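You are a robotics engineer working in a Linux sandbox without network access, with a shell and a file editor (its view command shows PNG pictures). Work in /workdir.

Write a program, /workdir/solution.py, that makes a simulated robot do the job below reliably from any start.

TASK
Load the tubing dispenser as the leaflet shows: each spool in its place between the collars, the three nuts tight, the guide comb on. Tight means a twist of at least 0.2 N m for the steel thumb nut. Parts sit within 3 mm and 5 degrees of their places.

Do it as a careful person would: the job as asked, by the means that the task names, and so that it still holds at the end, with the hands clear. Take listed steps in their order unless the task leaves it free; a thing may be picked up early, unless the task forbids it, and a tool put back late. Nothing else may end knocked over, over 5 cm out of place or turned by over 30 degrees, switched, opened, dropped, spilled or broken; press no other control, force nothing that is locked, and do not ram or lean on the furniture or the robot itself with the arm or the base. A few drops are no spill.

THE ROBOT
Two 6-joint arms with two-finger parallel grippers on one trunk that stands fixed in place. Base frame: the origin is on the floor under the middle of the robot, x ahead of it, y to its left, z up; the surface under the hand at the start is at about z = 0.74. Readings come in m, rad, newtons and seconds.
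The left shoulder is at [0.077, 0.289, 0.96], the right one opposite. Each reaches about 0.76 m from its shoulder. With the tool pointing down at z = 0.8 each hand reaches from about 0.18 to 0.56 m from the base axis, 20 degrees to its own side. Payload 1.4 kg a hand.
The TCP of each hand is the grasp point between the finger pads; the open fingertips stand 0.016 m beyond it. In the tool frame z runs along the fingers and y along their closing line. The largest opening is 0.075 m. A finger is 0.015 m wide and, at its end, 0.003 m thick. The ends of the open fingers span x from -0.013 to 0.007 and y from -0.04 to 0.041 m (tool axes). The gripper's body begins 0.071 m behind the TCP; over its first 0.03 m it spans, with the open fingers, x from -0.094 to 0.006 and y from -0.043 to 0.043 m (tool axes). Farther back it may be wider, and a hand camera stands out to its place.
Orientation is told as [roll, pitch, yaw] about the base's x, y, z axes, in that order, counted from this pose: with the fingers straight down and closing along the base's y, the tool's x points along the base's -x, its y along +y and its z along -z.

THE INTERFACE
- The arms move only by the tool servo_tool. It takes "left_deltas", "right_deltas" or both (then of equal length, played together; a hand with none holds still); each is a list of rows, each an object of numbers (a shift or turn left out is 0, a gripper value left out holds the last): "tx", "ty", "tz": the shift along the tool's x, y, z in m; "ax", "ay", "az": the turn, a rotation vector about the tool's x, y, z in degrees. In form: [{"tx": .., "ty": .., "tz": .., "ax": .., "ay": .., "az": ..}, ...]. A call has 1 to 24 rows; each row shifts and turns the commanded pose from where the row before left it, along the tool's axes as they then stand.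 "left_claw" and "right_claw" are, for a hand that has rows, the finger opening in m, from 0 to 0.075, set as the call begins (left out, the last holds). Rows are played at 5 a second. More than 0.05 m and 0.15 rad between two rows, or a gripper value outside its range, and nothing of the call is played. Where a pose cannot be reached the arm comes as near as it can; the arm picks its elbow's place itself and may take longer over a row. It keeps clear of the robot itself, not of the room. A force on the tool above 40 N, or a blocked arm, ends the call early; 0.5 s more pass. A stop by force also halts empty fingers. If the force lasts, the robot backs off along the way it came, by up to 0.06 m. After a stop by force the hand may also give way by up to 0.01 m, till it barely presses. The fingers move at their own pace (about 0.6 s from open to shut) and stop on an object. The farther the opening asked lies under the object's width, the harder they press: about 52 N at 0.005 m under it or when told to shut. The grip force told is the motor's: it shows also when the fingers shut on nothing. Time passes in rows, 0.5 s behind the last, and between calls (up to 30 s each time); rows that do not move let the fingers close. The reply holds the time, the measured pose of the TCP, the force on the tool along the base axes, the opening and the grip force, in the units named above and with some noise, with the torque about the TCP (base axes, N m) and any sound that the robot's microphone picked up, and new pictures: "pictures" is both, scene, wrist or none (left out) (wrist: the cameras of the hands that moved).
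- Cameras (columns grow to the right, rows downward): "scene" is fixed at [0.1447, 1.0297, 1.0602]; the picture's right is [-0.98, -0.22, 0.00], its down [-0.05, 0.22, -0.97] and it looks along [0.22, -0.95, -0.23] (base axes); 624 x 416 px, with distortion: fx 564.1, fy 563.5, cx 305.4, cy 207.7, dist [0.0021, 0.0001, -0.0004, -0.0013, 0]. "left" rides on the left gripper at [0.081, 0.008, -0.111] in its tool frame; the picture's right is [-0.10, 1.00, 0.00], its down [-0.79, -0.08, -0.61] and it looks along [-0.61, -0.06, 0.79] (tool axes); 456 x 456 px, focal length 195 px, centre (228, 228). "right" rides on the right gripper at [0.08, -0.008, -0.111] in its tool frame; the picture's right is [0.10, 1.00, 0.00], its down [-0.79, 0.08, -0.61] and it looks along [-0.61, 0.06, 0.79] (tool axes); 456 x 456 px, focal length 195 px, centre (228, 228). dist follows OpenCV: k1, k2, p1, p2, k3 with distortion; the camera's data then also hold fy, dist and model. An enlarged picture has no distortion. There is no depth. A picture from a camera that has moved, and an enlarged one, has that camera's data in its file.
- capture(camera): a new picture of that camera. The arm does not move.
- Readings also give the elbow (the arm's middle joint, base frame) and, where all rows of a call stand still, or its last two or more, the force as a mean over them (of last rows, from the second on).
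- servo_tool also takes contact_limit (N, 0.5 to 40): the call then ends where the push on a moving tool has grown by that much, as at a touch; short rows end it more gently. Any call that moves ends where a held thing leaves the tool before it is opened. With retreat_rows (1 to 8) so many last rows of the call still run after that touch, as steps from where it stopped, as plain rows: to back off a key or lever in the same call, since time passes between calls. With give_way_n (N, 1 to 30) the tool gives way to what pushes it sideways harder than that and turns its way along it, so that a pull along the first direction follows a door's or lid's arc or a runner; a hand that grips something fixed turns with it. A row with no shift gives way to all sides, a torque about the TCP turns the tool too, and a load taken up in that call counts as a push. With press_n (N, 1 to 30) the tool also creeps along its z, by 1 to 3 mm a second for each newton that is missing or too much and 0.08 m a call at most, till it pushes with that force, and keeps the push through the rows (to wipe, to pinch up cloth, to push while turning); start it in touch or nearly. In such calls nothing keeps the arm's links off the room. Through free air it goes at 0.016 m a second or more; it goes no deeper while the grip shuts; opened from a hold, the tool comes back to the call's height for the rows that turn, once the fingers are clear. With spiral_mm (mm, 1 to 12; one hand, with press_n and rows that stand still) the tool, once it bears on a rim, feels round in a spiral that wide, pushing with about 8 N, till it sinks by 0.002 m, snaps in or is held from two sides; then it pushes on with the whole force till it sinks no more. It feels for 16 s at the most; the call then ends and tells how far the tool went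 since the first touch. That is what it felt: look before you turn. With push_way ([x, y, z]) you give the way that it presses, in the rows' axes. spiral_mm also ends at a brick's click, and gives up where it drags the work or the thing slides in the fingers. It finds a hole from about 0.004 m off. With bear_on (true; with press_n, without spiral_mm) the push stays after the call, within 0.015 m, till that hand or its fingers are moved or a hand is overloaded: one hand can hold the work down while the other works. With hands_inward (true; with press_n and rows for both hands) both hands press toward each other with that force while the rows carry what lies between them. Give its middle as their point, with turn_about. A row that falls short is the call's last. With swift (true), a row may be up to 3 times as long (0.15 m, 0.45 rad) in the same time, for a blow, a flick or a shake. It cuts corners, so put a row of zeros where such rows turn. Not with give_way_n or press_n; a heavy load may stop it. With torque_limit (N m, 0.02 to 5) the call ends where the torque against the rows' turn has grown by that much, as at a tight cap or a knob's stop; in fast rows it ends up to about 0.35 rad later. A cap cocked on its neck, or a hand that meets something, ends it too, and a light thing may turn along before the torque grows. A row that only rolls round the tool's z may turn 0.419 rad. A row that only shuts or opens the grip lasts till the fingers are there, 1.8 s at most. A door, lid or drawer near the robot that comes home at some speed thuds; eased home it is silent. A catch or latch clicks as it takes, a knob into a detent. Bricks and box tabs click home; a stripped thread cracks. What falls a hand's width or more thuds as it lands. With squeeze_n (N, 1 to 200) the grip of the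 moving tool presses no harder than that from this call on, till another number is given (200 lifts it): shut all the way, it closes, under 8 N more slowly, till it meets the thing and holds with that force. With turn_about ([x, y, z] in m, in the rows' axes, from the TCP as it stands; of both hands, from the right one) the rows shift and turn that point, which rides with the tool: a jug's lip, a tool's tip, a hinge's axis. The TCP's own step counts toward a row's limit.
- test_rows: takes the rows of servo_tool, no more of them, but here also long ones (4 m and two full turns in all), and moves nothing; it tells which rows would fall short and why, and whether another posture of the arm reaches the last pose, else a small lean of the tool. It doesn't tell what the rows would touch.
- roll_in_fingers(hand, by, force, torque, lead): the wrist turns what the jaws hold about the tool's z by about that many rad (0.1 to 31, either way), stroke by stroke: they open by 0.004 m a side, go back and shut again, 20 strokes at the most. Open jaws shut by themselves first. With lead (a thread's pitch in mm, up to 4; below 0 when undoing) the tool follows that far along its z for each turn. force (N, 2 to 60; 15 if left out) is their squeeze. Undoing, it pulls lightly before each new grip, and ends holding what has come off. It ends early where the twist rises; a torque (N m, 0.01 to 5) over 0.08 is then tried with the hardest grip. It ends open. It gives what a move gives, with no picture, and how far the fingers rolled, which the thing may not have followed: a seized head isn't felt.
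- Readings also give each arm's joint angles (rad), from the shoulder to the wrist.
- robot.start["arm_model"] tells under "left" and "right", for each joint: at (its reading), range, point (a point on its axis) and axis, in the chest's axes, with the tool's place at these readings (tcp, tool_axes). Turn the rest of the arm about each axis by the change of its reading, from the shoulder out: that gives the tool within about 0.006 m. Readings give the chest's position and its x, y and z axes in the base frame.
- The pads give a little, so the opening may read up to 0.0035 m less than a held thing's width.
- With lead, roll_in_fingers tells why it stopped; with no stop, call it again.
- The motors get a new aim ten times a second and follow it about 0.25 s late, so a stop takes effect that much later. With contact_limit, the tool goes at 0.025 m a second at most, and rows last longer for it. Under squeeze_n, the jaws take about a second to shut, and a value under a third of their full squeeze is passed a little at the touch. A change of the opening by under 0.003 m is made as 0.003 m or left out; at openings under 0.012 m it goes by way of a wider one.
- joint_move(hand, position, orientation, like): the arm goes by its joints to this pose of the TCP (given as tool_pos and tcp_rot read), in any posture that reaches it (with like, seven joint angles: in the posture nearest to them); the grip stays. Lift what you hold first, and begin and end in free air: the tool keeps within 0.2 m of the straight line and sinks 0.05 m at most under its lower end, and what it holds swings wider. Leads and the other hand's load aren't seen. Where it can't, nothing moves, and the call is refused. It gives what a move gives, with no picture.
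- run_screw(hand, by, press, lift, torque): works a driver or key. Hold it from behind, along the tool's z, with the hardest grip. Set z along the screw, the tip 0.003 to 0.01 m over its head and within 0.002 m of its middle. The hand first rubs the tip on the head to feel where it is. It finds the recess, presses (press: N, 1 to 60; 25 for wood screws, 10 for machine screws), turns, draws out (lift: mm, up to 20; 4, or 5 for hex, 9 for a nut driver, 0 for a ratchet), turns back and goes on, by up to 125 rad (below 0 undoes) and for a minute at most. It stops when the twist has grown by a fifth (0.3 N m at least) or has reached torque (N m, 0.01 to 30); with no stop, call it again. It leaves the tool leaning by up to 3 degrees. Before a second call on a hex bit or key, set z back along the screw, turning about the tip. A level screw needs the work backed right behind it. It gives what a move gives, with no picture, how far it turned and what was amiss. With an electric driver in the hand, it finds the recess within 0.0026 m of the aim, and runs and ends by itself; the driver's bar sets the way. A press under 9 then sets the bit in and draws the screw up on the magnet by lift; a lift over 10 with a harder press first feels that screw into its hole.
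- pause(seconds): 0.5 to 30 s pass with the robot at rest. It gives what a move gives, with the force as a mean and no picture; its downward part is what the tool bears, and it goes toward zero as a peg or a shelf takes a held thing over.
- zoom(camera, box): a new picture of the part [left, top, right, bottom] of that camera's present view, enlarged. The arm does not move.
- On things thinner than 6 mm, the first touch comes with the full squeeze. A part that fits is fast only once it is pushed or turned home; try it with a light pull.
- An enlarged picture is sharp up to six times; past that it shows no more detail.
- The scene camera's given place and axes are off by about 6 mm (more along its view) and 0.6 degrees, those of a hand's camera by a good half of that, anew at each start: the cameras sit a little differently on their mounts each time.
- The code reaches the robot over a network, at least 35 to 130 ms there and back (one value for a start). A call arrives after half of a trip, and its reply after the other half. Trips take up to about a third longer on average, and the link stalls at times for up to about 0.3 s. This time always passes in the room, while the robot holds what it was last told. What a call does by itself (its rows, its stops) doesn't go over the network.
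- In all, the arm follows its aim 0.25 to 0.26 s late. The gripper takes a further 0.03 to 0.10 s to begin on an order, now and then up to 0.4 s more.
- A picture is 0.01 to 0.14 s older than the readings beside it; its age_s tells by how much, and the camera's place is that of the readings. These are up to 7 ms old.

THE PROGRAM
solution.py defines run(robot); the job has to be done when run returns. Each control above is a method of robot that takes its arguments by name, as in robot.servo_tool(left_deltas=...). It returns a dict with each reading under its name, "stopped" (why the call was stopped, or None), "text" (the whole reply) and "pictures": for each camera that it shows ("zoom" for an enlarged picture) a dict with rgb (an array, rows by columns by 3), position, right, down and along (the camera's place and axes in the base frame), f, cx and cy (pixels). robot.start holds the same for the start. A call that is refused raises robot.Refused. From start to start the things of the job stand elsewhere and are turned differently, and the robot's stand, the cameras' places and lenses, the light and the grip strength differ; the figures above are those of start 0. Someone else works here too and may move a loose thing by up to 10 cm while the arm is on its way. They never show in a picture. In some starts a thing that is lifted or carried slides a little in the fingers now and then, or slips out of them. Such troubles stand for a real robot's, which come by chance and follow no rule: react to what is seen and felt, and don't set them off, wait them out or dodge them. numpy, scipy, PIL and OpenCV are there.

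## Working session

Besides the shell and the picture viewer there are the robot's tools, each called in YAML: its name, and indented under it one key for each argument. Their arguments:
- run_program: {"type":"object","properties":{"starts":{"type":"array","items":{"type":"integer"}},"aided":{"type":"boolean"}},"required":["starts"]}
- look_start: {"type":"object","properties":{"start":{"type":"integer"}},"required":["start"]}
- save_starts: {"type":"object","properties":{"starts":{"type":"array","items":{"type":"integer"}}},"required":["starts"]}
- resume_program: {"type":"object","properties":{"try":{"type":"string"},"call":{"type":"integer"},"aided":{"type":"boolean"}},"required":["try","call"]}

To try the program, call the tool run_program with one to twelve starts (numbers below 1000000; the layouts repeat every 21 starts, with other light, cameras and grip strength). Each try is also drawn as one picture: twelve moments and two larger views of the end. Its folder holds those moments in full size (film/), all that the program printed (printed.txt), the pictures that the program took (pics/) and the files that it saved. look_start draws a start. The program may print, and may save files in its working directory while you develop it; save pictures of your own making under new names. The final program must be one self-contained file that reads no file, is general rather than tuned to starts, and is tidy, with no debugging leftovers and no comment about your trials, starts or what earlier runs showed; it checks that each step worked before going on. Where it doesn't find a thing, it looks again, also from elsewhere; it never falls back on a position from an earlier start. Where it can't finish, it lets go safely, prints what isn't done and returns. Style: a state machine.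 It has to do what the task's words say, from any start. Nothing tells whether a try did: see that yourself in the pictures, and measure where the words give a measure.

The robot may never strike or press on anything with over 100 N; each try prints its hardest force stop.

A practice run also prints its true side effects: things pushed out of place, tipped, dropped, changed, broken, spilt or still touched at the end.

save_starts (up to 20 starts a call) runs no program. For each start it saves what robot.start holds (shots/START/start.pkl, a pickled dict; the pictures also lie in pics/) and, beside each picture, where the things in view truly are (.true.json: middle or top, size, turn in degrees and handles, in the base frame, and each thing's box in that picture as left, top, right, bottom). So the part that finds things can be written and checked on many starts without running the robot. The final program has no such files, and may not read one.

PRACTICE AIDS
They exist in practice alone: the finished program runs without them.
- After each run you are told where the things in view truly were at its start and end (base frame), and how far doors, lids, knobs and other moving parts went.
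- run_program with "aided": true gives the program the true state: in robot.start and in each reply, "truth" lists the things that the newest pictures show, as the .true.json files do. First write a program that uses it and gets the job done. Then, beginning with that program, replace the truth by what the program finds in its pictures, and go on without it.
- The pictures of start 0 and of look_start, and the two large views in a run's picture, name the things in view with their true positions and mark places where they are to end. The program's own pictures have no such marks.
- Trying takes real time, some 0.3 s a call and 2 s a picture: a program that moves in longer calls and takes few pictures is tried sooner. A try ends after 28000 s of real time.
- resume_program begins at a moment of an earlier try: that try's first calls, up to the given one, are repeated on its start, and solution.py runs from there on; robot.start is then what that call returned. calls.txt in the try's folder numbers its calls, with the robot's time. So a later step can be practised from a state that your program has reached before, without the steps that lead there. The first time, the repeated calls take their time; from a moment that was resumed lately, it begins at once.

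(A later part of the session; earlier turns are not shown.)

```bash
cd /workdir; cat src/a_geometry.py src/b_shapes.py src/c_belief.py
```

```text
"""Loads the tubing dispenser as its leaflet shows.

The arms are soft and their readings are degrees off, so all fine work is steered by the hand
cameras: one Kalman filter holds the errors of both arms and the poses of all things, and is
corrected by fitting the things' edges to each picture. A state machine takes the leaflet's
steps one by one, and checks each before it goes on.
"""
import contextlib
import functools
import itertools

import cv2
import numpy as np

MM = 0.001
DEG = np.pi / 180
UP = np.array([0.0, 0.0, 1.0])
TABLE = 0.74


# ---------------------------------------------------------------- frames (4 x 4 matrices)

def rot(vector):
    return cv2.Rodrigues(np.array(vector, float))[0]


def rotvec(matrix):
    return cv2.Rodrigues(np.ascontiguousarray(matrix[:3, :3]))[0].ravel()


def frame(place=(0, 0, 0), axes=np.eye(3)):
    pose = np.eye(4)
    pose[:3, :3], pose[:3, 3] = axes, place
    return pose


def standing(x, y, z, yaw=0.0):
    return frame((x, y, z), rot(UP * yaw))


def inverse(pose):
    return frame(-pose[:3, 3] @ pose[:3, :3], pose[:3, :3].T)


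def transform(pose, points):
    return np.asarray(points) @ pose[:3, :3].T + pose[:3, 3]


def shifted(pose, shift):
    return frame(pose[:3, 3] + shift, pose[:3, :3])


def lifted(pose, height):
    return shifted(pose, UP * height)


def turned(pose, vector, about):
    turn = rot(vector)
    return frame(about + turn @ (pose[:3, 3] - about), turn @ pose[:3, :3])


def between(first, last, part):
    turn = rotvec(first[:3, :3].T @ last[:3, :3])
    return frame(first[:3, 3] + part * (last[:3, 3] - first[:3, 3]), first[:3, :3] @ rot(part * turn))


def gap(first, last):
    """Distance and angle between two poses."""
    return length(last[:3, 3] - first[:3, 3]), length(rotvec(first[:3, :3].T @ last[:3, :3]))


def length(vector):
    return float(np.linalg.norm(vector))


def wrap(angle, period=2 * np.pi):
    return (angle + period / 2) % period - period / 2


def yaw_of(pose):
    return np.arctan2(-pose[0, 1], pose[1, 1])


def lean_of(pose):
    return np.arccos(np.clip(pose[2, 2], -1, 1))


def hand_axes(yaw, tilt):
    """Tool axes with a level closing line and the fingers tilted from straight down toward yaw."""
    return rot(UP * yaw) @ rot((0, -tilt, 0)) @ np.diag([-1.0, 1.0, -1.0])


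def twists(points, axes):
    """Velocity at the origin and spin (6 x n) of unit turns about these axes through these points."""
    return np.concatenate([np.cross(points, axes), axes], axis=-1).T


def free_twists(pose, axes):
    """Twists of the shifts along, and the turns about, these axes at the origin of pose."""
    return np.hstack([np.vstack([axes, np.zeros((3, 3))]), twists(pose[:3, 3], axes.T)])


# ---------------------------------------------------------------- kinematics of one arm

SHOULDER = np.array([0.06, 0.3, 0.96])
SHOULDER_OUT, UPPER_ARM, FOREARM, WRIST, ELBOW_BEND = 0.02, 0.264, 0.2522, 0.0741, 0.2402
WRIST_TO_TCP, WRIST_MOTOR = np.array([0.0439, 0.0, 0.1662]), 0.056
LOWEST = np.array([-2.583, -1.536, 0.035, -1.536, 0.035, -2.059])
HIGHEST = np.array([3.019, 2.059, 3.054, 1.536, 3.107, 2.059])
LINK_WEIGHTS = np.array([13.7, 9.8, 4.4, 3.9, 5.9])


def arm_plane(azimuth):
    cos, sin = np.cos(azimuth), np.sin(azimuth)
    return np.array([cos, sin, 0.0]), np.array([-sin, cos, 0.0])


def forward(q, side):
    """Tool pose, and a point on and the direction of each joint's axis; side is 1 on the left."""
    out, across = arm_plane(-side * q[0])

    def ray(angle):
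        return np.sin(angle) * out + np.cos(angle) * UP

    root = SHOULDER * (1, side, 1)
    shoulder = root + SHOULDER_OUT * out
    elbow = shoulder + UPPER_ARM * ray(q[1])
    knuckle = elbow + FOREARM * ray(q[1] + q[2] - ELBOW_BEND)
    pitch = q[1] + q[2] + q[3]
    wrist = knuckle + WRIST * ray(pitch)
    swing = side * ray(pitch - np.pi / 2)
    axes = (rot(swing * (q[4] - np.pi / 2)) @ np.stack([-side * swing, across, ray(pitch)], 1)
            @ rot(-side * q[5] * UP))
    return (frame(wrist + axes @ WRIST_TO_TCP, axes),
            np.array([root, shoulder, elbow, knuckle, wrist, wrist]),
            np.array([-side * UP, across, across, across, swing, -side * axes[:, 2]]))


def backward(pose, side):
    """Joint angles for a tool pose, and how much farther the arm could stretch."""
    axes = pose[:3, :3]
    wrist = pose[:3, 3] - axes @ WRIST_TO_TCP - SHOULDER * (1, side, 1)
    azimuth = np.arctan2(wrist[1], wrist[0])
    out, across = arm_plane(azimuth)
    pitch = np.arctan2(axes[:, 2] @ out, axes[2, 2]) % (2 * np.pi)
    along, normal = np.sin(pitch) * out + np.cos(pitch) * UP, np.sin(pitch) * UP - np.cos(pitch) * out
    swing = np.arcsin(np.clip(axes[:, 2] @ across, -1, 1))
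    far, high = wrist @ out - SHOULDER_OUT - WRIST * np.sin(pitch), wrist[2] - WRIST * np.cos(pitch)
    span = np.hypot(far, high)
    bend = np.arccos(np.clip((span ** 2 - UPPER_ARM ** 2 - FOREARM ** 2) / (2 * UPPER_ARM * FOREARM), -1, 1))
    raised = np.arctan2(far, high) - np.arctan2(FOREARM * np.sin(bend), UPPER_ARM + FOREARM * np.cos(bend))
    roll = (rot(normal * swing) @ np.stack([-normal, across, along], 1)).T @ axes
    q = np.array([-side * azimuth, raised, bend + ELBOW_BEND, pitch - raised - bend - ELBOW_BEND,
                  np.pi / 2 + side * swing, -side * np.arctan2(roll[1, 0], roll[0, 0])])
    return q, UPPER_ARM + FOREARM - span


def skeleton(hand, side):
    """Points along the links of the arm, and in the motor that stands out from its wrist."""
    _, (_, shoulder, elbow, knuckle, wrist, _), axes = forward(backward(hand, side)[0], side)
    motor = wrist + WRIST_MOTOR * side * axes[4]
    links = (shoulder, elbow, 8), (elbow, knuckle, 9), (knuckle, wrist, 4), (knuckle, motor, 4), (wrist, motor, 3)
    return np.vstack([np.linspace(*link)[1:] for link in links])


def gravity_torques(q, side):
    pose, points, axes = forward(q, side)
    centres = np.vstack([(points[1:4] + points[2:5]) / 2, points[4] + np.outer([0.02, 0.075], pose[:3, 2])])
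    levers = centres[None] - points[:, None]
    torques = levers[..., 0] * axes[:, 1:2] - levers[..., 1] * axes[:, :1]
    return (np.triu(torques, -1) * LINK_WEIGHTS).sum(1)


# ---------------------------------------------------------------- shapes

class Drum:
    """An upright cylinder."""

    def __init__(self, radius, low, high, x=0.0, y=0.0, ends=(True, True)):
        self.radius, self.low, self.high = radius * MM, low * MM, high * MM
        self.middle, self.ends = np.array([x, y]) * MM, ends

    def outlines(self, eye):
        lines = [circle(self.radius, z, *self.middle) for z, seen in zip((self.low, self.high), self.ends) if seen]
        away = eye[:2] - self.middle
        if length(away) > self.radius:
            for sign in (-1, 1):
                angle = np.arctan2(away[1], away[0]) + sign * np.arccos(self.radius / length(away))
                x, y = self.middle + self.radius * np.array([np.cos(angle), np.sin(angle)])
                lines.append(straight((x, y, self.low), (x, y, self.high), (np.cos(angle), np.sin(angle), 0)))
        return lines

    def hides(self, points, eye, grow):
        start, way = points[:, :2] - self.middle, eye - points
        a, b = (way[:, :2] ** 2).sum(1) + 1e-12, (start * way[:, :2]).sum(1)
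        root = np.sqrt(np.maximum(b * b - a * ((start ** 2).sum(1) - (self.radius + grow) ** 2), 0))
        caps = np.sort((np.array([self.low - grow, self.high + grow]) - points[:, 2]) / (way[:, 2] + 1e-12), 0)
        return np.maximum((-b - root) / a, caps[0]).clip(0) < np.minimum((-b + root) / a, caps[1]).clip(None, 1)

    def distance(self, points):
        sideways = np.linalg.norm(points[:, :2] - self.middle, axis=1) - self.radius
        return outside(np.stack([sideways, np.maximum(self.low - points[:, 2], points[:, 2] - self.high)], 1))


class Block:
    """A convex solid, given by its faces' outward normals and their distances from the origin."""

    def __init__(self, normals, offsets):
        scale = np.linalg.norm(normals, axis=1)
        self.normals, self.offsets = np.array(normals) / scale[:, None], np.array(offsets) * MM / scale

    def outlines(self, eye):
        return []

    def hides(self, points, eye, grow):
        rate = (eye - points) @ self.normals.T + 1e-12
        crossing = (self.offsets + grow[:, None] - points @ self.normals.T) / rate
        return np.where(rate < 0, crossing, 0).max(1).clip(0) < np.where(rate > 0, crossing, 1).min(1).clip(None, 1)

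    def distance(self, points):
        return outside(points @ self.normals.T - self.offsets)


class Box(Block):
    """A box. If its edges are rounded, only its contour is sought; a tint is the colour that ends there."""

    def __init__(self, xs, ys, zs, rounding=0.0, tint=None):
        self.limits, self.rounding, self.tint = np.array([xs, ys, zs]) * MM, rounding * MM, tint
        offsets = np.array([-xs[0], -ys[0], -zs[0], xs[1], ys[1], zs[1]])
        super().__init__(np.vstack([-np.eye(3), np.eye(3)]), offsets - 0.3 * rounding)

    def outlines(self, eye):
        lines, core = [], self.limits + (self.rounding, -self.rounding)
        for along, a, b in ((0, 1, 2), (1, 2, 0), (2, 0, 1)):
            for i, j in ((0, 0), (0, 1), (1, 0), (1, 1)):
                ends, out = np.zeros((2, 3)), np.zeros(3)
                ends[:, along], ends[:, a], ends[:, b] = core[along], core[a, i], core[b, j]
                out[a], out[b] = 2 * i - 1, 2 * j - 1
                facing = np.count_nonzero((eye - ends[0]) * out > 0)
                if facing == 1 or (facing == 2 and not self.rounding):
                    normal = np.cross(eye - ends[0], np.eye(3)[along])
                    normal *= np.sign(normal @ out) / length(normal)
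                    lines.append(straight(*ends + self.rounding * normal, out, self.tint))
        return lines


def outside(excesses):
    return np.linalg.norm(excesses.clip(0), axis=1) + excesses.max(1).clip(None, 0)


def line(points, tangents, outward, tint=None):
    """Edge samples as rows of: point, tangent, outward direction, colour that falls off outward."""
    columns = points, tangents, outward, (0, 0, 0) if tint is None else tint
    return np.hstack([np.broadcast_to(column, points.shape) for column in columns])


def circle(radius, z, x=0.0, y=0.0):
    angles = np.linspace(0, 2 * np.pi, int(16 + 1.4 * radius / MM), endpoint=False)
    outward = np.stack([np.cos(angles), np.sin(angles), 0 * angles], 1)
    return line((x, y, z) + radius * outward, np.cross(UP, outward), outward)


def straight(start, end, outward, tint=None):
    span = np.subtract(end, start)
    count = int(np.clip(length(span) / (2.5 * MM), 2, 40))
    return line(start + np.outer((np.arange(count) + 0.5) / count, span), span / length(span), outward, tint)


def lattice(*spans):
    """Points on the faces of a box whose spans are given in mm."""
    ticks = [np.linspace(low, high, int((high - low) / 8) + 2) for low, high in spans]
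    points = np.stack(np.meshgrid(*ticks), -1).reshape(-1, 3)
    return points[((points == points.min(0)) | (points == points.max(0))).any(1)] * MM


class Shape:
    """Solids and further edges (holes, printed rings), about the middle of the thing's underside."""

    def __init__(self, solids, marks=(), width=0, height=0, reach=None, weight=0.0):
        self.solids, self.marks, self.weight = solids, list(marks), weight
        self.width, self.height = width * MM, height * MM
        self.round = reach is None
        self.reach = self.width / 2 if self.round else reach * MM
        if self.round:
            self.skin = np.vstack([circle(self.reach, z)[::2, :3] for z in (0, self.height / 2, self.height)])
        else:
            self.skin = lattice((-width / 2, width / 2), (-reach, reach), (0, height))

    def outlines(self, eye):
        return [edge for solid in self.solids for edge in solid.outlines(eye)] + self.marks


def holes(radius, height, ys=(0,)):
    return [circle(radius * MM, z * MM, 0, y * MM) for y in ys for z in (0, height)]


def collar(width, height, weight):
    return Shape([Drum(width / 2, 0.7, height - 0.7)], holes(8, height) + holes(width / 2 - 0.7, height),
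                 width, height, weight=weight)


def finger_solids(opening):
    """The fingers and the gripper's body in the tool's frame."""
    half = opening / 2 / MM
    solids = [Box((-100, 14), (-70, 70), (-100, -52))]
    for s in (-1, 1):
        sides = [(0, -s, 0), (1, 0, 0.11), (-1, 0, 0.66), (0, 0, 1), (0, 0, -1)]
        solids.append(Block(sides + [(0, s, 0.09)], [-half, 7.7, 18.2, 16, 15, half + 4.3]))
        solids.append(Block(sides + [(0, s, 0.42)], [-half, 8, 18.2, -15, 60, half - 0.7]))
    return solids


def finger_skin(opening):
    """Points on the fingers in the tool's frame."""
    return np.array([(x, sign * (opening / 2 / MM + y), z) for z in np.linspace(-56, 16, 10)
                     for x in np.linspace(0.66 * z - 18.2, 7.7 - 0.11 * z, 3 + int((16 - z) / 10))
                     for y in (0, max(4.3 - 0.09 * z, -0.7 - 0.42 * z)) for sign in (-1, 1)]) * MM


def finger_shape(opening):
    """The outline of the fingers' ends as the hand's camera sees it."""
    corners = np.array([(-31.4, 0, -20.2), (-7.9, 0, 15.65), (5.85, 0, 15.9), (5.85, 2.87, 15.9),
                        (9.3, 5.6, -15.5), (10.4, 10.9, -31.2)]) * MM + (0, opening / 2, 0)
    marks = []
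    for mirror in ((1, -1, 1), (1, 1, 1)):
        for start, end, outward in zip(corners, corners[1:], ((0, -1, 0), (0, -1, 0), UP, (0, 1, 0), (0, 1, 0))):
            trim = 0.15 * (end - start)
            marks.append(straight((start + trim) * mirror, (end - trim) * mirror, np.multiply(outward, mirror), DARK))
    return Shape([], marks, reach=60)


BODY_SKIN = np.vstack([lattice((-96, 12), (-48, 48), (-105, -55)), lattice((-78, -10), (-34, 34), (-200, -105))[::2],
                       lattice((12, 66), (-10, 10), (-120, -104)),
                       transform(frame((0.081, 0, -0.11), rot((0, -38 * DEG, 0))), lattice((-15, 15), (-24, 24), (-18, 12)))])
HAND_CORE = np.array([(-44, 0, -125), (-60, 0, -80), (-20, 0, -80), (-15, 0, -40), (0, 0, -10), (25, 0, -110), (70, 0, -110)]) * MM
BLUISH, REDDISH, DARK = (-0.9, 0, 0.9), (0.9, -0.9, 0), (-0.58, -0.58, -0.58)
RODS = (88, 0, -88)
PLATE_TOP, ROD_SHOULDER, ROD_TOP = 12, 127, 146.5
PIN_X, PIN_YS, PIN_TOP = -50, (110, -110), 23.2
TEETH = [group + offset for group in (70, 0, -70) for offset in (-13, 0, 13)]

BASE = Shape(
    [Box((-65.3, 45.6), (-129.6, 129.6), (2.7, PLATE_TOP), 2, BLUISH)]
    + [Drum(5.85, PLATE_TOP, ROD_SHOULDER - 1.5, y=y, ends=(False, True)) for y in RODS]
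    + [Drum(3.8, ROD_SHOULDER - 1, ROD_TOP - 2.5, y=y, ends=(False, False)) for y in RODS]
    + [Drum(3, PLATE_TOP, PIN_TOP - 1.5, PIN_X, y, ends=(True, False)) for y in PIN_YS],
    [circle(2.95 * MM, (ROD_TOP - 0.2) * MM, 0, y * MM) for y in RODS]
    + [circle(1.9 * MM, PIN_TOP * MM, PIN_X * MM, y * MM) for y in PIN_YS], 110, ROD_TOP, reach=146)
SPOOL = Shape([Drum(28, 34, 36), Drum(26.5, 2, 34, ends=(False, False)), Drum(28, 0, 2)],
              holes(8, 36) + holes(23.5, 36) + holes(26.9, 36), 56, 36, weight=0.55)
NUT = Shape([Drum(12.5, 5, 15, ends=(False, True)), Drum(8, 0, 5, ends=(False, False))], holes(4.35, 15), 26, 15,
            weight=0.55)
BAR = Shape([Box((-13, 13), (-108, 108), (0, 12))], holes(4.7, 12, RODS), 26, 12, reach=109, weight=1.5)
COMB = Shape([Box((-8, 8), (-120, 120), (0, 12), 0.4, REDDISH)]
             + [Box((-4, 4), (y - 2.9, y + 2.9), (11, 30), 1) for y in TEETH],
             holes(3.6, 12, PIN_YS), 16, 30, reach=121, weight=0.9)
PLATFORM = Shape([Box((-200, 172), (-445, 445), (790, 865))], reach=480)
SHAPES = {"base": BASE, "brass collar": collar(26, 12, 0.5), "spacer": collar(28, 18, 0.15),
          "white collar": collar(32, 12, 0.1), "spool": SPOOL, "nut": NUT, "bar": BAR, "comb": COMB}

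# ---------------------------------------------------------------- what is believed of arms and things

class Belief:
    """The joint covariance of the errors of all members: arms and things."""

    def __init__(self):
        self.cov, self.members = np.zeros((0, 0)), []

    def enrol(self, member, sigmas):
        known = len(self.cov)
        self.cov = np.pad(self.cov, (0, len(sigmas)))
        self.members.append(member)
        member.index = np.arange(known, len(self.cov))
        self.renew(member.index, sigmas)

    def renew(self, index, sigmas, keep=0.0):
        """Lets these errors keep only a part of what is known of them, and adds this much doubt."""
        self.cov[index, :] *= keep
        self.cov[:, index] *= keep
        self.cov[index, index] += np.square(sigmas)

    def correct(self, step):
        for member in self.members:
            member.correct(step[member.index])


RESTING = np.array([4 * MM, 4 * MM, 0.15 * MM, 0.05 * DEG, 0.05 * DEG, 2 * DEG])


class Thing:
    """A rigid thing; its pose is told in the robot's frame, or in that of the arm or thing that holds it."""

    def __init__(self, belief, kind, shape):
        self.belief, self.kind, self.shape, self.colour = belief, kind, shape, None
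        self.pose, self.holder, self.known = np.eye(4), None, False
        belief.enrol(self, RESTING)

    def settle(self, pose, sigmas=RESTING, holder=None):
        self.pose = pose if holder is None else inverse(holder.world()) @ pose
        self.holder, self.known = holder, True
        self.belief.renew(self.index, sigmas)

    def doubt(self, sigmas):
        self.belief.renew(self.index, sigmas, keep=1.0)

    def correct(self, step):
        self.pose = frame(self.pose[:3, 3] + step[:3], rot(step[3:]) @ self.pose[:3, :3])

    def world(self):
        return self.pose if self.holder is None else self.holder.world() @ self.pose

    def place(self):
        return self.world()[:3, 3]

    def skin(self):
        return transform(self.world(), self.shape.skin)

    def distance(self, points):
        local = transform(inverse(self.world()), points)
        return min(solid.distance(local).min() for solid in self.shape.solids)

    def twists(self):
        """How the thing moves with each error of the belief."""
        if self.holder is None:
            matrix, axes = np.zeros((6, len(self.belief.cov))), np.eye(3)
        else:
            matrix, axes = self.holder.twists(), self.holder.world()[:3, :3]
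        matrix[:, self.index] = free_twists(self.world(), axes)
        return matrix


CAMERA_MOUNTS = {"left": frame((0.0803, 0.008, -0.1103), rot((-0.4964, -0.5476, 1.6018))),
                 "right": frame((0.0807, -0.008, -0.1101), rot((-0.5332, -0.4842, 1.4155)))}
OFFSET, LOCAL, BACKLASH, SAG, STAND, MOUNT = (slice(6 * i, 6 * i + 6) for i in range(6))
LOCAL_SIGMA = 0.09 * DEG
USUAL_ERRORS = np.concatenate([
    np.array([0, 0, 0, 1.5, 0, 0]) * DEG, np.zeros(6), np.array([-15, -4, -1, -3, -9, -6]) * DEG / 100,
    np.array([0, 0.05, 0.05, 0.4, 1, 0]) * DEG, [6 * MM, 0, 0, 0, -0.4 * DEG, 0], np.zeros(6)])
ERROR_SIGMAS = np.concatenate([
    np.array([0.7, 1, 1, 2.2, 1.6, 1.6]) * DEG, np.full(6, LOCAL_SIGMA), np.full(6, 0.04 * DEG),
    np.array([0.01, 0.05, 0.1, 0.4, 0.6, 0.01]) * DEG,
    [8 * MM, 4 * MM, 4 * MM], [0.4 * DEG] * 3, [3 * MM] * 3, [0.3 * DEG] * 3])


class ArmModel:
    """Where an arm truly is, given its joint readings and the errors learnt so far."""

    def __init__(self, belief, name):
        self.belief, self.name, self.side = belief, name, 1 if name == "left" else -1
        self.errors, self.way = USUAL_ERRORS.copy(), np.zeros(6)
        self.q, self.opening, self.reply = None, 0.075, None
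        belief.enrol(self, ERROR_SIGMAS)
        self.fingers = Thing(belief, "fingers", finger_shape(self.opening))

    def read(self, reply):
        q = np.delete(reply[self.name + "_joint angles"], 2)
        pose, points, axes = forward(q, self.side)
        levers = np.cross(axes, pose[:3, 3] - points)
        q += levers @ np.linalg.solve(levers.T @ levers + 0.01 * np.eye(3), reply[self.name + "_tool_pos"] - pose[:3, 3])
        if self.q is not None and np.abs(q - self.q).max() > 0.0025:
            keep = 0.9 * np.exp(-length(q - self.q) / 0.6)
            self.errors[LOCAL] *= keep
            self.belief.renew(self.index[LOCAL], np.full(6, LOCAL_SIGMA * np.sqrt(1 - keep ** 2)), keep)
            self.way = np.clip(self.way + (q - self.q) / 0.003, -1, 1)
        self.q, self.opening, self.reply = q, reply[self.name + "_opening"], reply

    def correct(self, step):
        self.errors += step

    def misreading(self, q, way):
        errors = self.errors
        return errors[OFFSET] + errors[LOCAL] + errors[BACKLASH] * way + errors[SAG] * gravity_torques(q, self.side)

    def stand(self):
        errors = self.errors[STAND]
        return turned(frame(errors[:3]), errors[3:], SHOULDER * (1, self.side, 1))

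    def world(self):
        return self.stand() @ forward(self.q + self.misreading(self.q, self.way), self.side)[0]

    def hand(self):
        """The pose of the point between the pads."""
        return self.fingers.world()

    def mount(self):
        errors = self.errors[MOUNT]
        return turned(shifted(CAMERA_MOUNTS[self.name], errors[:3]), errors[3:],
                      CAMERA_MOUNTS[self.name][:3, 3] + errors[:3])

    def camera(self):
        return self.world() @ self.mount()

    def solve(self, hand, way=0.0):
        """The readings at which the hand truly has this pose, and the reach to spare."""
        q, spare = backward(inverse(self.stand()) @ hand @ inverse(self.fingers.pose), self.side)
        q = q - self.misreading(q, way)
        return q, min(spare, 0.15 * (q - LOWEST).min(), 0.15 * (HIGHEST - q).min())

    def twists(self, of_camera=False):
        _, points, axes = forward(self.q + self.misreading(self.q, self.way), self.side)
        joints = twists(points, axes)
        matrix = np.zeros((6, len(self.belief.cov)))
        matrix[:, self.index] = np.hstack([
            joints, joints, joints * self.way, joints * gravity_torques(self.q, self.side),
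            free_twists(frame(points[0]), np.eye(3)), free_twists(self.camera(), self.world()[:3, :3]) * of_camera])
        return matrix
```

```bash
cd /workdir; cat src/d_vision.py src/d_vision2.py
```

```text
# ---------------------------------------------------------------- fitting edges to a picture

def sample(image, pixels):
    pixels = pixels.astype(np.float32).reshape(len(pixels), -1, 2)
    return cv2.remap(image, pixels, None, cv2.INTER_LINEAR, borderMode=cv2.BORDER_REPLICATE)


def gradients(rgb):
    smooth = cv2.GaussianBlur(rgb.astype(np.float32), (0, 0), 0.7)
    return cv2.Scharr(smooth, -1, 1, 0, scale=1 / 32), cv2.Scharr(smooth, -1, 0, 1, scale=1 / 32)


def edge_field(dx, dy):
    """For each pixel, cosine and sine of twice the edge's direction, scaled by how clear the edge is."""
    xx, yy, xy = (dx * dx).sum(2), (dy * dy).sum(2), (dx * dy).sum(2)
    around = cv2.GaussianBlur(xx + yy, (0, 0), 3)
    return np.dstack([xx - yy, 2 * xy]) / (xx + yy + 0.4 * around + 40)[..., None]


def doubled(normals):
    return np.stack([normals[:, 0] ** 2 - normals[:, 1] ** 2, 2 * normals[:, 0] * normals[:, 1]], 1)


class Edges:
    """The edge samples of some things that a view should show."""

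    def __init__(self, view, things, others):
        self.view, self.things = view, things
        eye = view.arm.camera()[:3, 3]
        rows, owners, groups = [], [], []
        for number, thing in enumerate(things):
            for samples in thing.shape.outlines(transform(inverse(thing.world()), eye)):
                rows.append(samples)
                owners += [number] * len(samples)
                groups += [len(rows)] * len(samples)
        self.rows, self.owners = np.vstack(rows), np.array(owners)
        self.project()
        seen = view.shows(self.points, self.pixels, others, things, self.owners)
        groups = np.array(groups)[seen]
        self.rows, self.owners = self.rows[seen], self.owners[seen]
        self.shares = np.minimum(1, 6 / np.bincount(groups)[groups]) if seen.any() else np.zeros(0)
        self.project()

    def project(self):
        poses = np.array([thing.world() for thing in self.things])[self.owners]
        offsets, tangents, outward = (np.einsum("nij,nj->ni", poses[:, :3, :3], self.rows[:, k:k + 3])
                                      for k in (0, 3, 6))
        self.points = offsets + poses[:, :3, 3]
        self.pixels, self.depths, self.slopes = self.view.project(self.points)
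        along = np.einsum("nij,nj->ni", self.slopes, tangents)
        normals = along[:, ::-1] * (1, -1) / (np.linalg.norm(along, axis=1, keepdims=True) + 1e-9)
        inward = np.einsum("ni,nij,nj->n", normals, self.slopes, outward) < 0
        self.normals = np.where(inward[:, None], -normals, normals)

    def jacobian(self, directions):
        """How far each sample moves along its direction in the picture with each error of the belief."""
        push = np.einsum("ni,nij->nj", directions, self.slopes)
        wrenches = np.hstack([push, np.cross(self.points, push)])
        camera = self.view.arm.twists(of_camera=True)
        matrix = np.zeros((len(push), camera.shape[1]))
        for number in np.unique(self.owners):
            own = self.owners == number
            matrix[own] = wrenches[own] @ (self.things[number].twists() - camera)
        return matrix

    def match(self, reach):
        """For each sample, the distance along its normal to the likeliest edge, and its clearness."""
        steps = np.arange(-reach - 1, reach + 1.01, 0.5)
        pixels = self.pixels[:, None] + steps[:, None] * self.normals[:, None]
        dx, dy = sample(self.view.dx, pixels), sample(self.view.dy, pixels)
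        nx, ny = self.normals.T[..., None, None]
        across, along, tints = dx * nx + dy * ny, dy * nx - dx * ny, self.rows[:, None, 9:]
        strength = np.where(tints.any(2), -(across * tints).sum(2) - 0.5 * np.abs((along * tints).sum(2)),
                            np.linalg.norm(across, axis=2) - 0.5 * np.linalg.norm(along, axis=2))
        before, middle, after = strength[:, :-2], strength[:, 1:-1], strength[:, 2:]
        merit = np.sqrt(middle.clip(0)) * np.exp(-0.5 * (steps[1:-1] / reach) ** 2) * (middle >= before) * (middle > after)
        best = np.arange(len(merit)), merit.argmax(1)
        bend = np.minimum(before[best] - 2 * middle[best] + after[best], -1e-6)
        distances = steps[1:-1][best[1]] + 0.25 * np.clip((before[best] - after[best]) / bend, -1, 1)
        return distances, np.clip((middle[best] - 2) / 10, 0, 1) * (merit[best] > 0)


class View:
    """A picture from a hand's camera, taken with the arm where it now is."""

    def __init__(self, arm, picture):
        self.arm, self.belief = arm, arm.belief
        self.rgb, self.f = np.ascontiguousarray(picture["rgb"]), picture["f"]
        self.centre = np.array([picture["cx"], picture["cy"]]) - 0.5
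        self.dx, self.dy = gradients(self.rgb)
        self.field = edge_field(self.dx, self.dy)

    def project(self, points):
        """Pixels and depths of points, and how the pixels change with the points."""
        camera = self.arm.camera()
        local = transform(inverse(camera), points)
        depths = np.maximum(local[:, 2], 1e-3)
        flat = local[:, :2] / depths[:, None]
        slopes = (camera[:3, :2].T - flat[..., None] * camera[:3, 2]) * (self.f / depths)[:, None, None]
        return self.centre + self.f * flat, depths, slopes

    def frames(self, points):
        """Whether a fair part of these points lies in the picture, and they don't look too small."""
        pixels, depths, _ = self.project(points)
        inside = ((pixels > 0) & (pixels < self.rgb.shape[1::-1])).all(1)
        return inside.mean() > 0.08 and depths.mean() < 2.1 * MM * self.f

    def shows(self, points, pixels, others, things=(), owners=None):
        """Which points lie in the picture, hidden neither by the hand nor by a thing."""
        seen = ((pixels > 3) & (pixels < np.array(self.rgb.shape[1::-1]) - 4)).all(1)
        eye = self.arm.camera()[:3, 3]
        screens = [(thing, thing.shape.solids) for thing in dict.fromkeys([*others, *things])]
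        if self.arm.fingers not in things:
            screens.append((self.arm.fingers, finger_solids(self.arm.opening)))
        for thing, solids in screens:
            into = inverse(thing.world())
            local, viewpoint = transform(into, points[seen]), transform(into, eye)
            own = owners[seen] == things.index(thing) if thing in things else np.zeros(len(local), bool)
            grow = np.where(own, -0.3 * MM, 0.7 * MM)
            hidden = np.zeros(len(local), bool)
            for solid in solids:
                hidden |= solid.hides(local, viewpoint, grow)
            seen[seen] = ~hidden
        return seen

    def search(self, things, others):
        """The correction, within the belief's doubt, that best lays the things' edges on the picture's."""
        edges = Edges(self, things, others)
        root = np.linalg.cholesky(self.belief.cov)
        count = len(edges.rows)
        if count < 8:
            return np.zeros(len(root))
        moves = np.stack([edges.jacobian(np.tile(axis, (count, 1))) @ root for axis in np.eye(2)], 1)
        _, sizes, ways = np.linalg.svd(moves.reshape(2 * count, -1) / np.sqrt(count), full_matrices=False)
        ways, sizes = ways[sizes > 0.4][:6], sizes[sizes > 0.4][:6]
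        if not len(ways) or sizes[0] < 1.2:
            return np.zeros(len(root))
        some = np.linspace(0, count - 1, min(count, 250)).astype(int)
        moves, pixels, wanted = (moves[some] @ ways.T).reshape(-1, len(ways)), edges.pixels[some], doubled(edges.normals[some])
        random = np.random.default_rng(0)
        guesses, blur = random.normal(0, 1.4, (6000, len(ways))), np.clip(sizes[0] / 4, 1.5, 5)
        for _ in range(5):
            field = cv2.GaussianBlur(self.field, (0, 0), blur)
            found = sample(field, pixels + (guesses @ moves.T).reshape(len(guesses), -1, 2))
            merit = np.einsum("gni,ni->g", found, wanted) / len(some) * max(blur, 1.5) - 0.004 * (guesses ** 2).sum(1)
            best = guesses[np.argsort(-merit)[:40]]
            guesses = np.vstack([best, best.repeat(50, 0) + random.normal(0, 1, (2000, len(ways))) * np.minimum(0.6 * blur / sizes, 0.6)])
            blur = max(0.6 * blur, 0.8)
        return root @ ways.T @ best[0]

    def align(self, things, others, total):
        """Gauss-Newton steps from the correction total on; gives the new total, information and scores."""
        prior = np.linalg.inv(self.belief.cov)
        information, edges = prior, None
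        for reach in (4, 3, 2.5, 2, 1.5):
            if edges is None or reach == 2.5:
                edges = Edges(self, things, others)
            if len(edges.rows) < 4:
                return total, prior, {thing: (0.0, 0) for thing in things}
            misses, clearness = edges.match(reach)
            jacobian, step = edges.jacobian(edges.normals), np.zeros(len(prior))
            noise = np.hypot(0.5, 0.2 * MM * self.f / edges.depths)
            for _ in range(3):
                left = misses - jacobian @ step
                weights = edges.shares * clearness / noise ** 2 / (1 + (left / np.maximum(noise, reach / 3)) ** 2)
                information = prior + jacobian.T @ (jacobian * weights[:, None])
                step = np.linalg.solve(information, jacobian.T @ (weights * misses) - prior @ total)
            self.belief.correct(step)
            total = total + step
            edges.project()
        hits = np.sqrt(clearness) * (np.abs(misses - jacobian @ step) < 1.3 * noise)
        self.last = edges, hits
        return total, information, {thing: (hits[own].mean() if own.any() else 0.0, own.sum())
                                    for number, thing in enumerate(things) for own in [edges.owners == number]}

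    def fit(self, things, others, sought=()):
        """Corrects the belief by the things that the picture bears out; gives (score, samples) of each."""
        scores = {}
        while things:
            total = np.zeros(len(self.belief.cov))
            sought = [thing for thing in sought if thing in things]
            if sought:
                total = self.search(sought, others)
                self.belief.correct(total)
            total, information, found = self.align(things, others, total)
            scores.update(found)
            if not any(count and score < FAIR_SCORE for score, count in found.values()):
                cov = np.linalg.inv(information)
                self.belief.cov = (cov + cov.T) / 2
                break
            self.belief.correct(-total)
            things = [thing for thing in things if found[thing][0] >= FAIR_SCORE]
        return scores


FAIR_SCORE = 0.3


# ---------------------------------------------------------------- finding things anywhere on the table

AREA = np.array([(0.1, -0.62), (0.86, 0.72)])
TRAY_FLOOR, TRAY_RIM, TABLE_CELL = TABLE + 4 * MM, TABLE + 10 * MM, 5 * MM
SPOOL_HUES = {"red": (-5, 15), "orange": (23, 12), "yellow": (52, 17), "green": (130, 40), "blue": (222, 35)}


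def ramp(value, zero, one):
    return np.clip((value - zero) / (one - zero), 0, 1)


def hue_saturation_value(rgb):
    return np.moveaxis(cv2.cvtColor(np.atleast_3d(rgb).astype(np.float32), cv2.COLOR_RGB2HSV), 2, 0)


def likeness(rgb, kind):
    """How well each pixel has the colour of the upper face of this kind of thing, from 0 to 1."""
    hue, saturation, value = hue_saturation_value(rgb)

    def near(wanted, within):
        return ramp(np.abs(wrap(hue - wanted, 360)), within + 8, within)

    if kind == "base":
        return near(218, 25) * ramp(saturation, 0.15, 0.28)
    if kind == "comb":
        return near(0, 10) * ramp(saturation, 0.4, 0.55)
    if kind == "brass collar":
        return near(52, 14) * ramp(saturation, 0.25, 0.45)
    if kind == "table":
        return near(30, 12) * ramp(saturation, 0.08, 0.14) * ramp(saturation, 0.55, 0.48) * ramp(value, 50, 70)
    if kind == "spacer":
        return ramp(value, 115, 85) * ramp(saturation, 0.55, 0.35)
    return ramp(saturation, 0.22, 0.12) * (ramp(value, 60, 100) if kind in ("nut", "bar") else ramp(value, 150, 190))


def cells(size):
    xs, ys = (np.arange(low, high, size) for low, high in AREA.T)
    return np.stack(np.meshgrid(xs, ys, indexing="ij"), -1)


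def from_above(view, z, size):
    """The picture as seen from above on the level z: colours, which cells it shows, and their places."""
    places = cells(size)
    camera = view.arm.camera()
    local = (np.dstack([places, np.full(places.shape[:2], z)]) - camera[:3, 3]) @ camera[:3, :3]
    pixels = view.centre + view.f * local[..., :2] / local[..., 2:].clip(0.01)
    coarse = np.dstack(np.meshgrid(*(np.arange(2, side, 4.0) for side in view.rgb.shape[1::-1])))
    rays = np.dstack([(coarse - view.centre) / view.f, np.ones(coarse.shape[:2])]).reshape(-1, 3)
    clear = view.shows(transform(camera, 0.2 * rays), coarse.reshape(-1, 2), []).reshape(coarse.shape[:2])
    clear = cv2.erode(clear.astype(np.float32), np.ones((3, 3)), borderType=cv2.BORDER_CONSTANT, borderValue=0)
    shown = (sample(clear, pixels / 4 - 0.5) > 0.5) & (local[..., 2] > 0.03) & (local[..., 2] < view.f * 3.2 * MM)
    return sample(view.rgb, pixels), shown, places


def peaks(merit, least, apart):
    tops = np.argwhere((merit > least) & (merit >= cv2.dilate(merit, np.ones((apart, apart)))))
    return sorted(map(tuple, tops), key=lambda cell: -merit[cell])[:10]


def round_candidates(view, kind):
    """Merits and poses of places that show the upper face of a round thing of this kind."""
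    shape, size = SHAPES[kind], 1.25 * MM
    rgb, shown, places = from_above(view, TRAY_FLOOR + shape.height, size)
    half = int(shape.reach / size) + 6
    across, down = np.meshgrid(*[np.arange(-half, half + 1.0) * size] * 2)
    radii, twice = np.hypot(across, down), 2 * np.arctan2(down, across)
    bore = 4.2 * MM if kind == "nut" else 7.6 * MM

    def mean_over(image, weights):
        return cv2.filter2D(image.astype(np.float32), -1, weights.astype(np.float32)) / np.abs(weights).sum()

    field = edge_field(*gradients(rgb)) * shown[..., None]
    rim = np.exp(-0.5 * ((radii - shape.reach) / size) ** 2)
    roundness = (mean_over(field[..., 0], rim * np.cos(twice)) + mean_over(field[..., 1], rim * np.sin(twice)))
    colour = likeness(rgb, kind) * shown
    face = mean_over(colour, (radii > bore + 1.5 * MM) & (radii < min(shape.reach - 1.5 * MM, 21 * MM)))
    around = mean_over(colour, (radii > shape.reach + 2 * MM) & (radii < shape.reach + 5 * MM))
    merit = roundness * np.clip(face - 0.5 * around, 0, 1)
    return [(merit[cell], standing(*places[cell], TRAY_FLOOR)) for cell in peaks(merit, 0.12, half)]


def long_candidates(view, kind):
    """Merits and poses of places that show a long thing of this kind."""
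    box, size = SHAPES[kind].solids[0].limits, 2.5 * MM
    rgb, shown, _ = from_above(view, TABLE + box[2, 1], size)
    alike = likeness(rgb, kind)
    votes = ((alike - (likeness(rgb, "table") if kind == "base" else 1 - alike)) * shown).astype(np.float32)
    inner = tuple(int(span / size) | 1 for span in np.ptp(box[1::-1], axis=1))
    outer = tuple(span + 8 for span in inner)
    side, found, distinct = int(np.hypot(*votes.shape)), [], []
    for yaw in np.arange(-90, 90, 2.0):
        warp = cv2.getRotationMatrix2D((votes.shape[1] / 2, votes.shape[0] / 2), -yaw, 1)
        warp[:, 2] += (side - np.array(votes.shape[::-1])) / 2
        upright = cv2.warpAffine(votes, warp, (side, side))
        inside, whole = (cv2.boxFilter(upright, -1, extent, normalize=False) for extent in (inner, outer))
        merit = 0.65 * inside / np.prod(inner) - 0.35 * (whole - inside) / (np.prod(outer) - np.prod(inner))
        for cell in peaks(merit, 0.4, 15):
            column, row = cv2.invertAffineTransform(warp) @ (*cell[::-1], 1)
            middle = standing(*(AREA[0] + size * np.array([row, column])), TABLE, yaw * DEG)
            found.append((merit[cell], middle @ frame((-box[0].mean(), 0, 0))))
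    for merit, pose in sorted(found, key=lambda each: -each[0]):
        if all(gap(pose, other)[0] > 0.05 for _, other in distinct):
            distinct.append((merit, pose))
    return distinct[:3]


def bare_table(view):
    """For each cell of the table, whether the view shows it empty."""
    rgb, shown, _ = from_above(view, TABLE, TABLE_CELL)
    return (likeness(rgb, "table") > 0.5) & shown


def floor_under(view, pose, shape):
    """The level of what a round thing stands on: the table or a tray."""
    around = transform(pose, circle(shape.reach + 5 * MM, 0)[:, :3])
    bare = likeness(sample(view.rgb, view.project(around)[0]), "table")
    return TABLE if bare.mean() > 0.35 else TRAY_FLOOR


def along_sight(view, pose, level):
    """The pose on this level that looks the same in the view."""
    sight = pose[:3, 3] - view.arm.camera()[:3, 3]
    return shifted(pose, sight * (level - pose[2, 3]) / sight[2])


def tubing_colour(view, spool, others):
    """The colour of the tubing on a spool, or None if too little of it shows."""
    toward = transform(inverse(spool.world()), view.arm.camera()[:3, 3])
    angles, heights = np.meshgrid(np.arctan2(toward[1], toward[0]) + np.linspace(-0.9, 0.9, 9), np.linspace(6, 30, 7))
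    points = np.dstack([26.7 * np.cos(angles), 26.7 * np.sin(angles), heights]).reshape(-1, 3) * MM
    points = transform(spool.world(), points)
    pixels = view.project(points)[0]
    pixels = pixels[view.shows(points, pixels, others, [spool], np.zeros(len(points), int))]
    if len(pixels) < 16:
        return None
    hue, saturation, value = hue_saturation_value(sample(view.rgb, pixels))
    shares = {name: np.mean((np.abs(wrap(hue - wanted, 360)) < within) & (saturation > 0.25))
              for name, (wanted, within) in SPOOL_HUES.items()}
    shares["black"] = np.mean((saturation < 0.25) & (value < 110))
    return next((name for name, share in shares.items() if share > 0.6), None)


def bar_holes_show(view, pose):
    """Whether two of the three holes of a bar at this pose stand out from its face."""
    holes_and_face = [sample(view.rgb, view.project(transform(pose, [(0, (y + beside) * MM, BAR.height) for y in RODS]))[0])
                      for beside in (0, 11, -11)]
    hole, *face = np.array(holes_and_face, float).mean(axis=(2, 3))
    return np.count_nonzero(hole < 0.85 * np.min(face, axis=0)) >= 2
```

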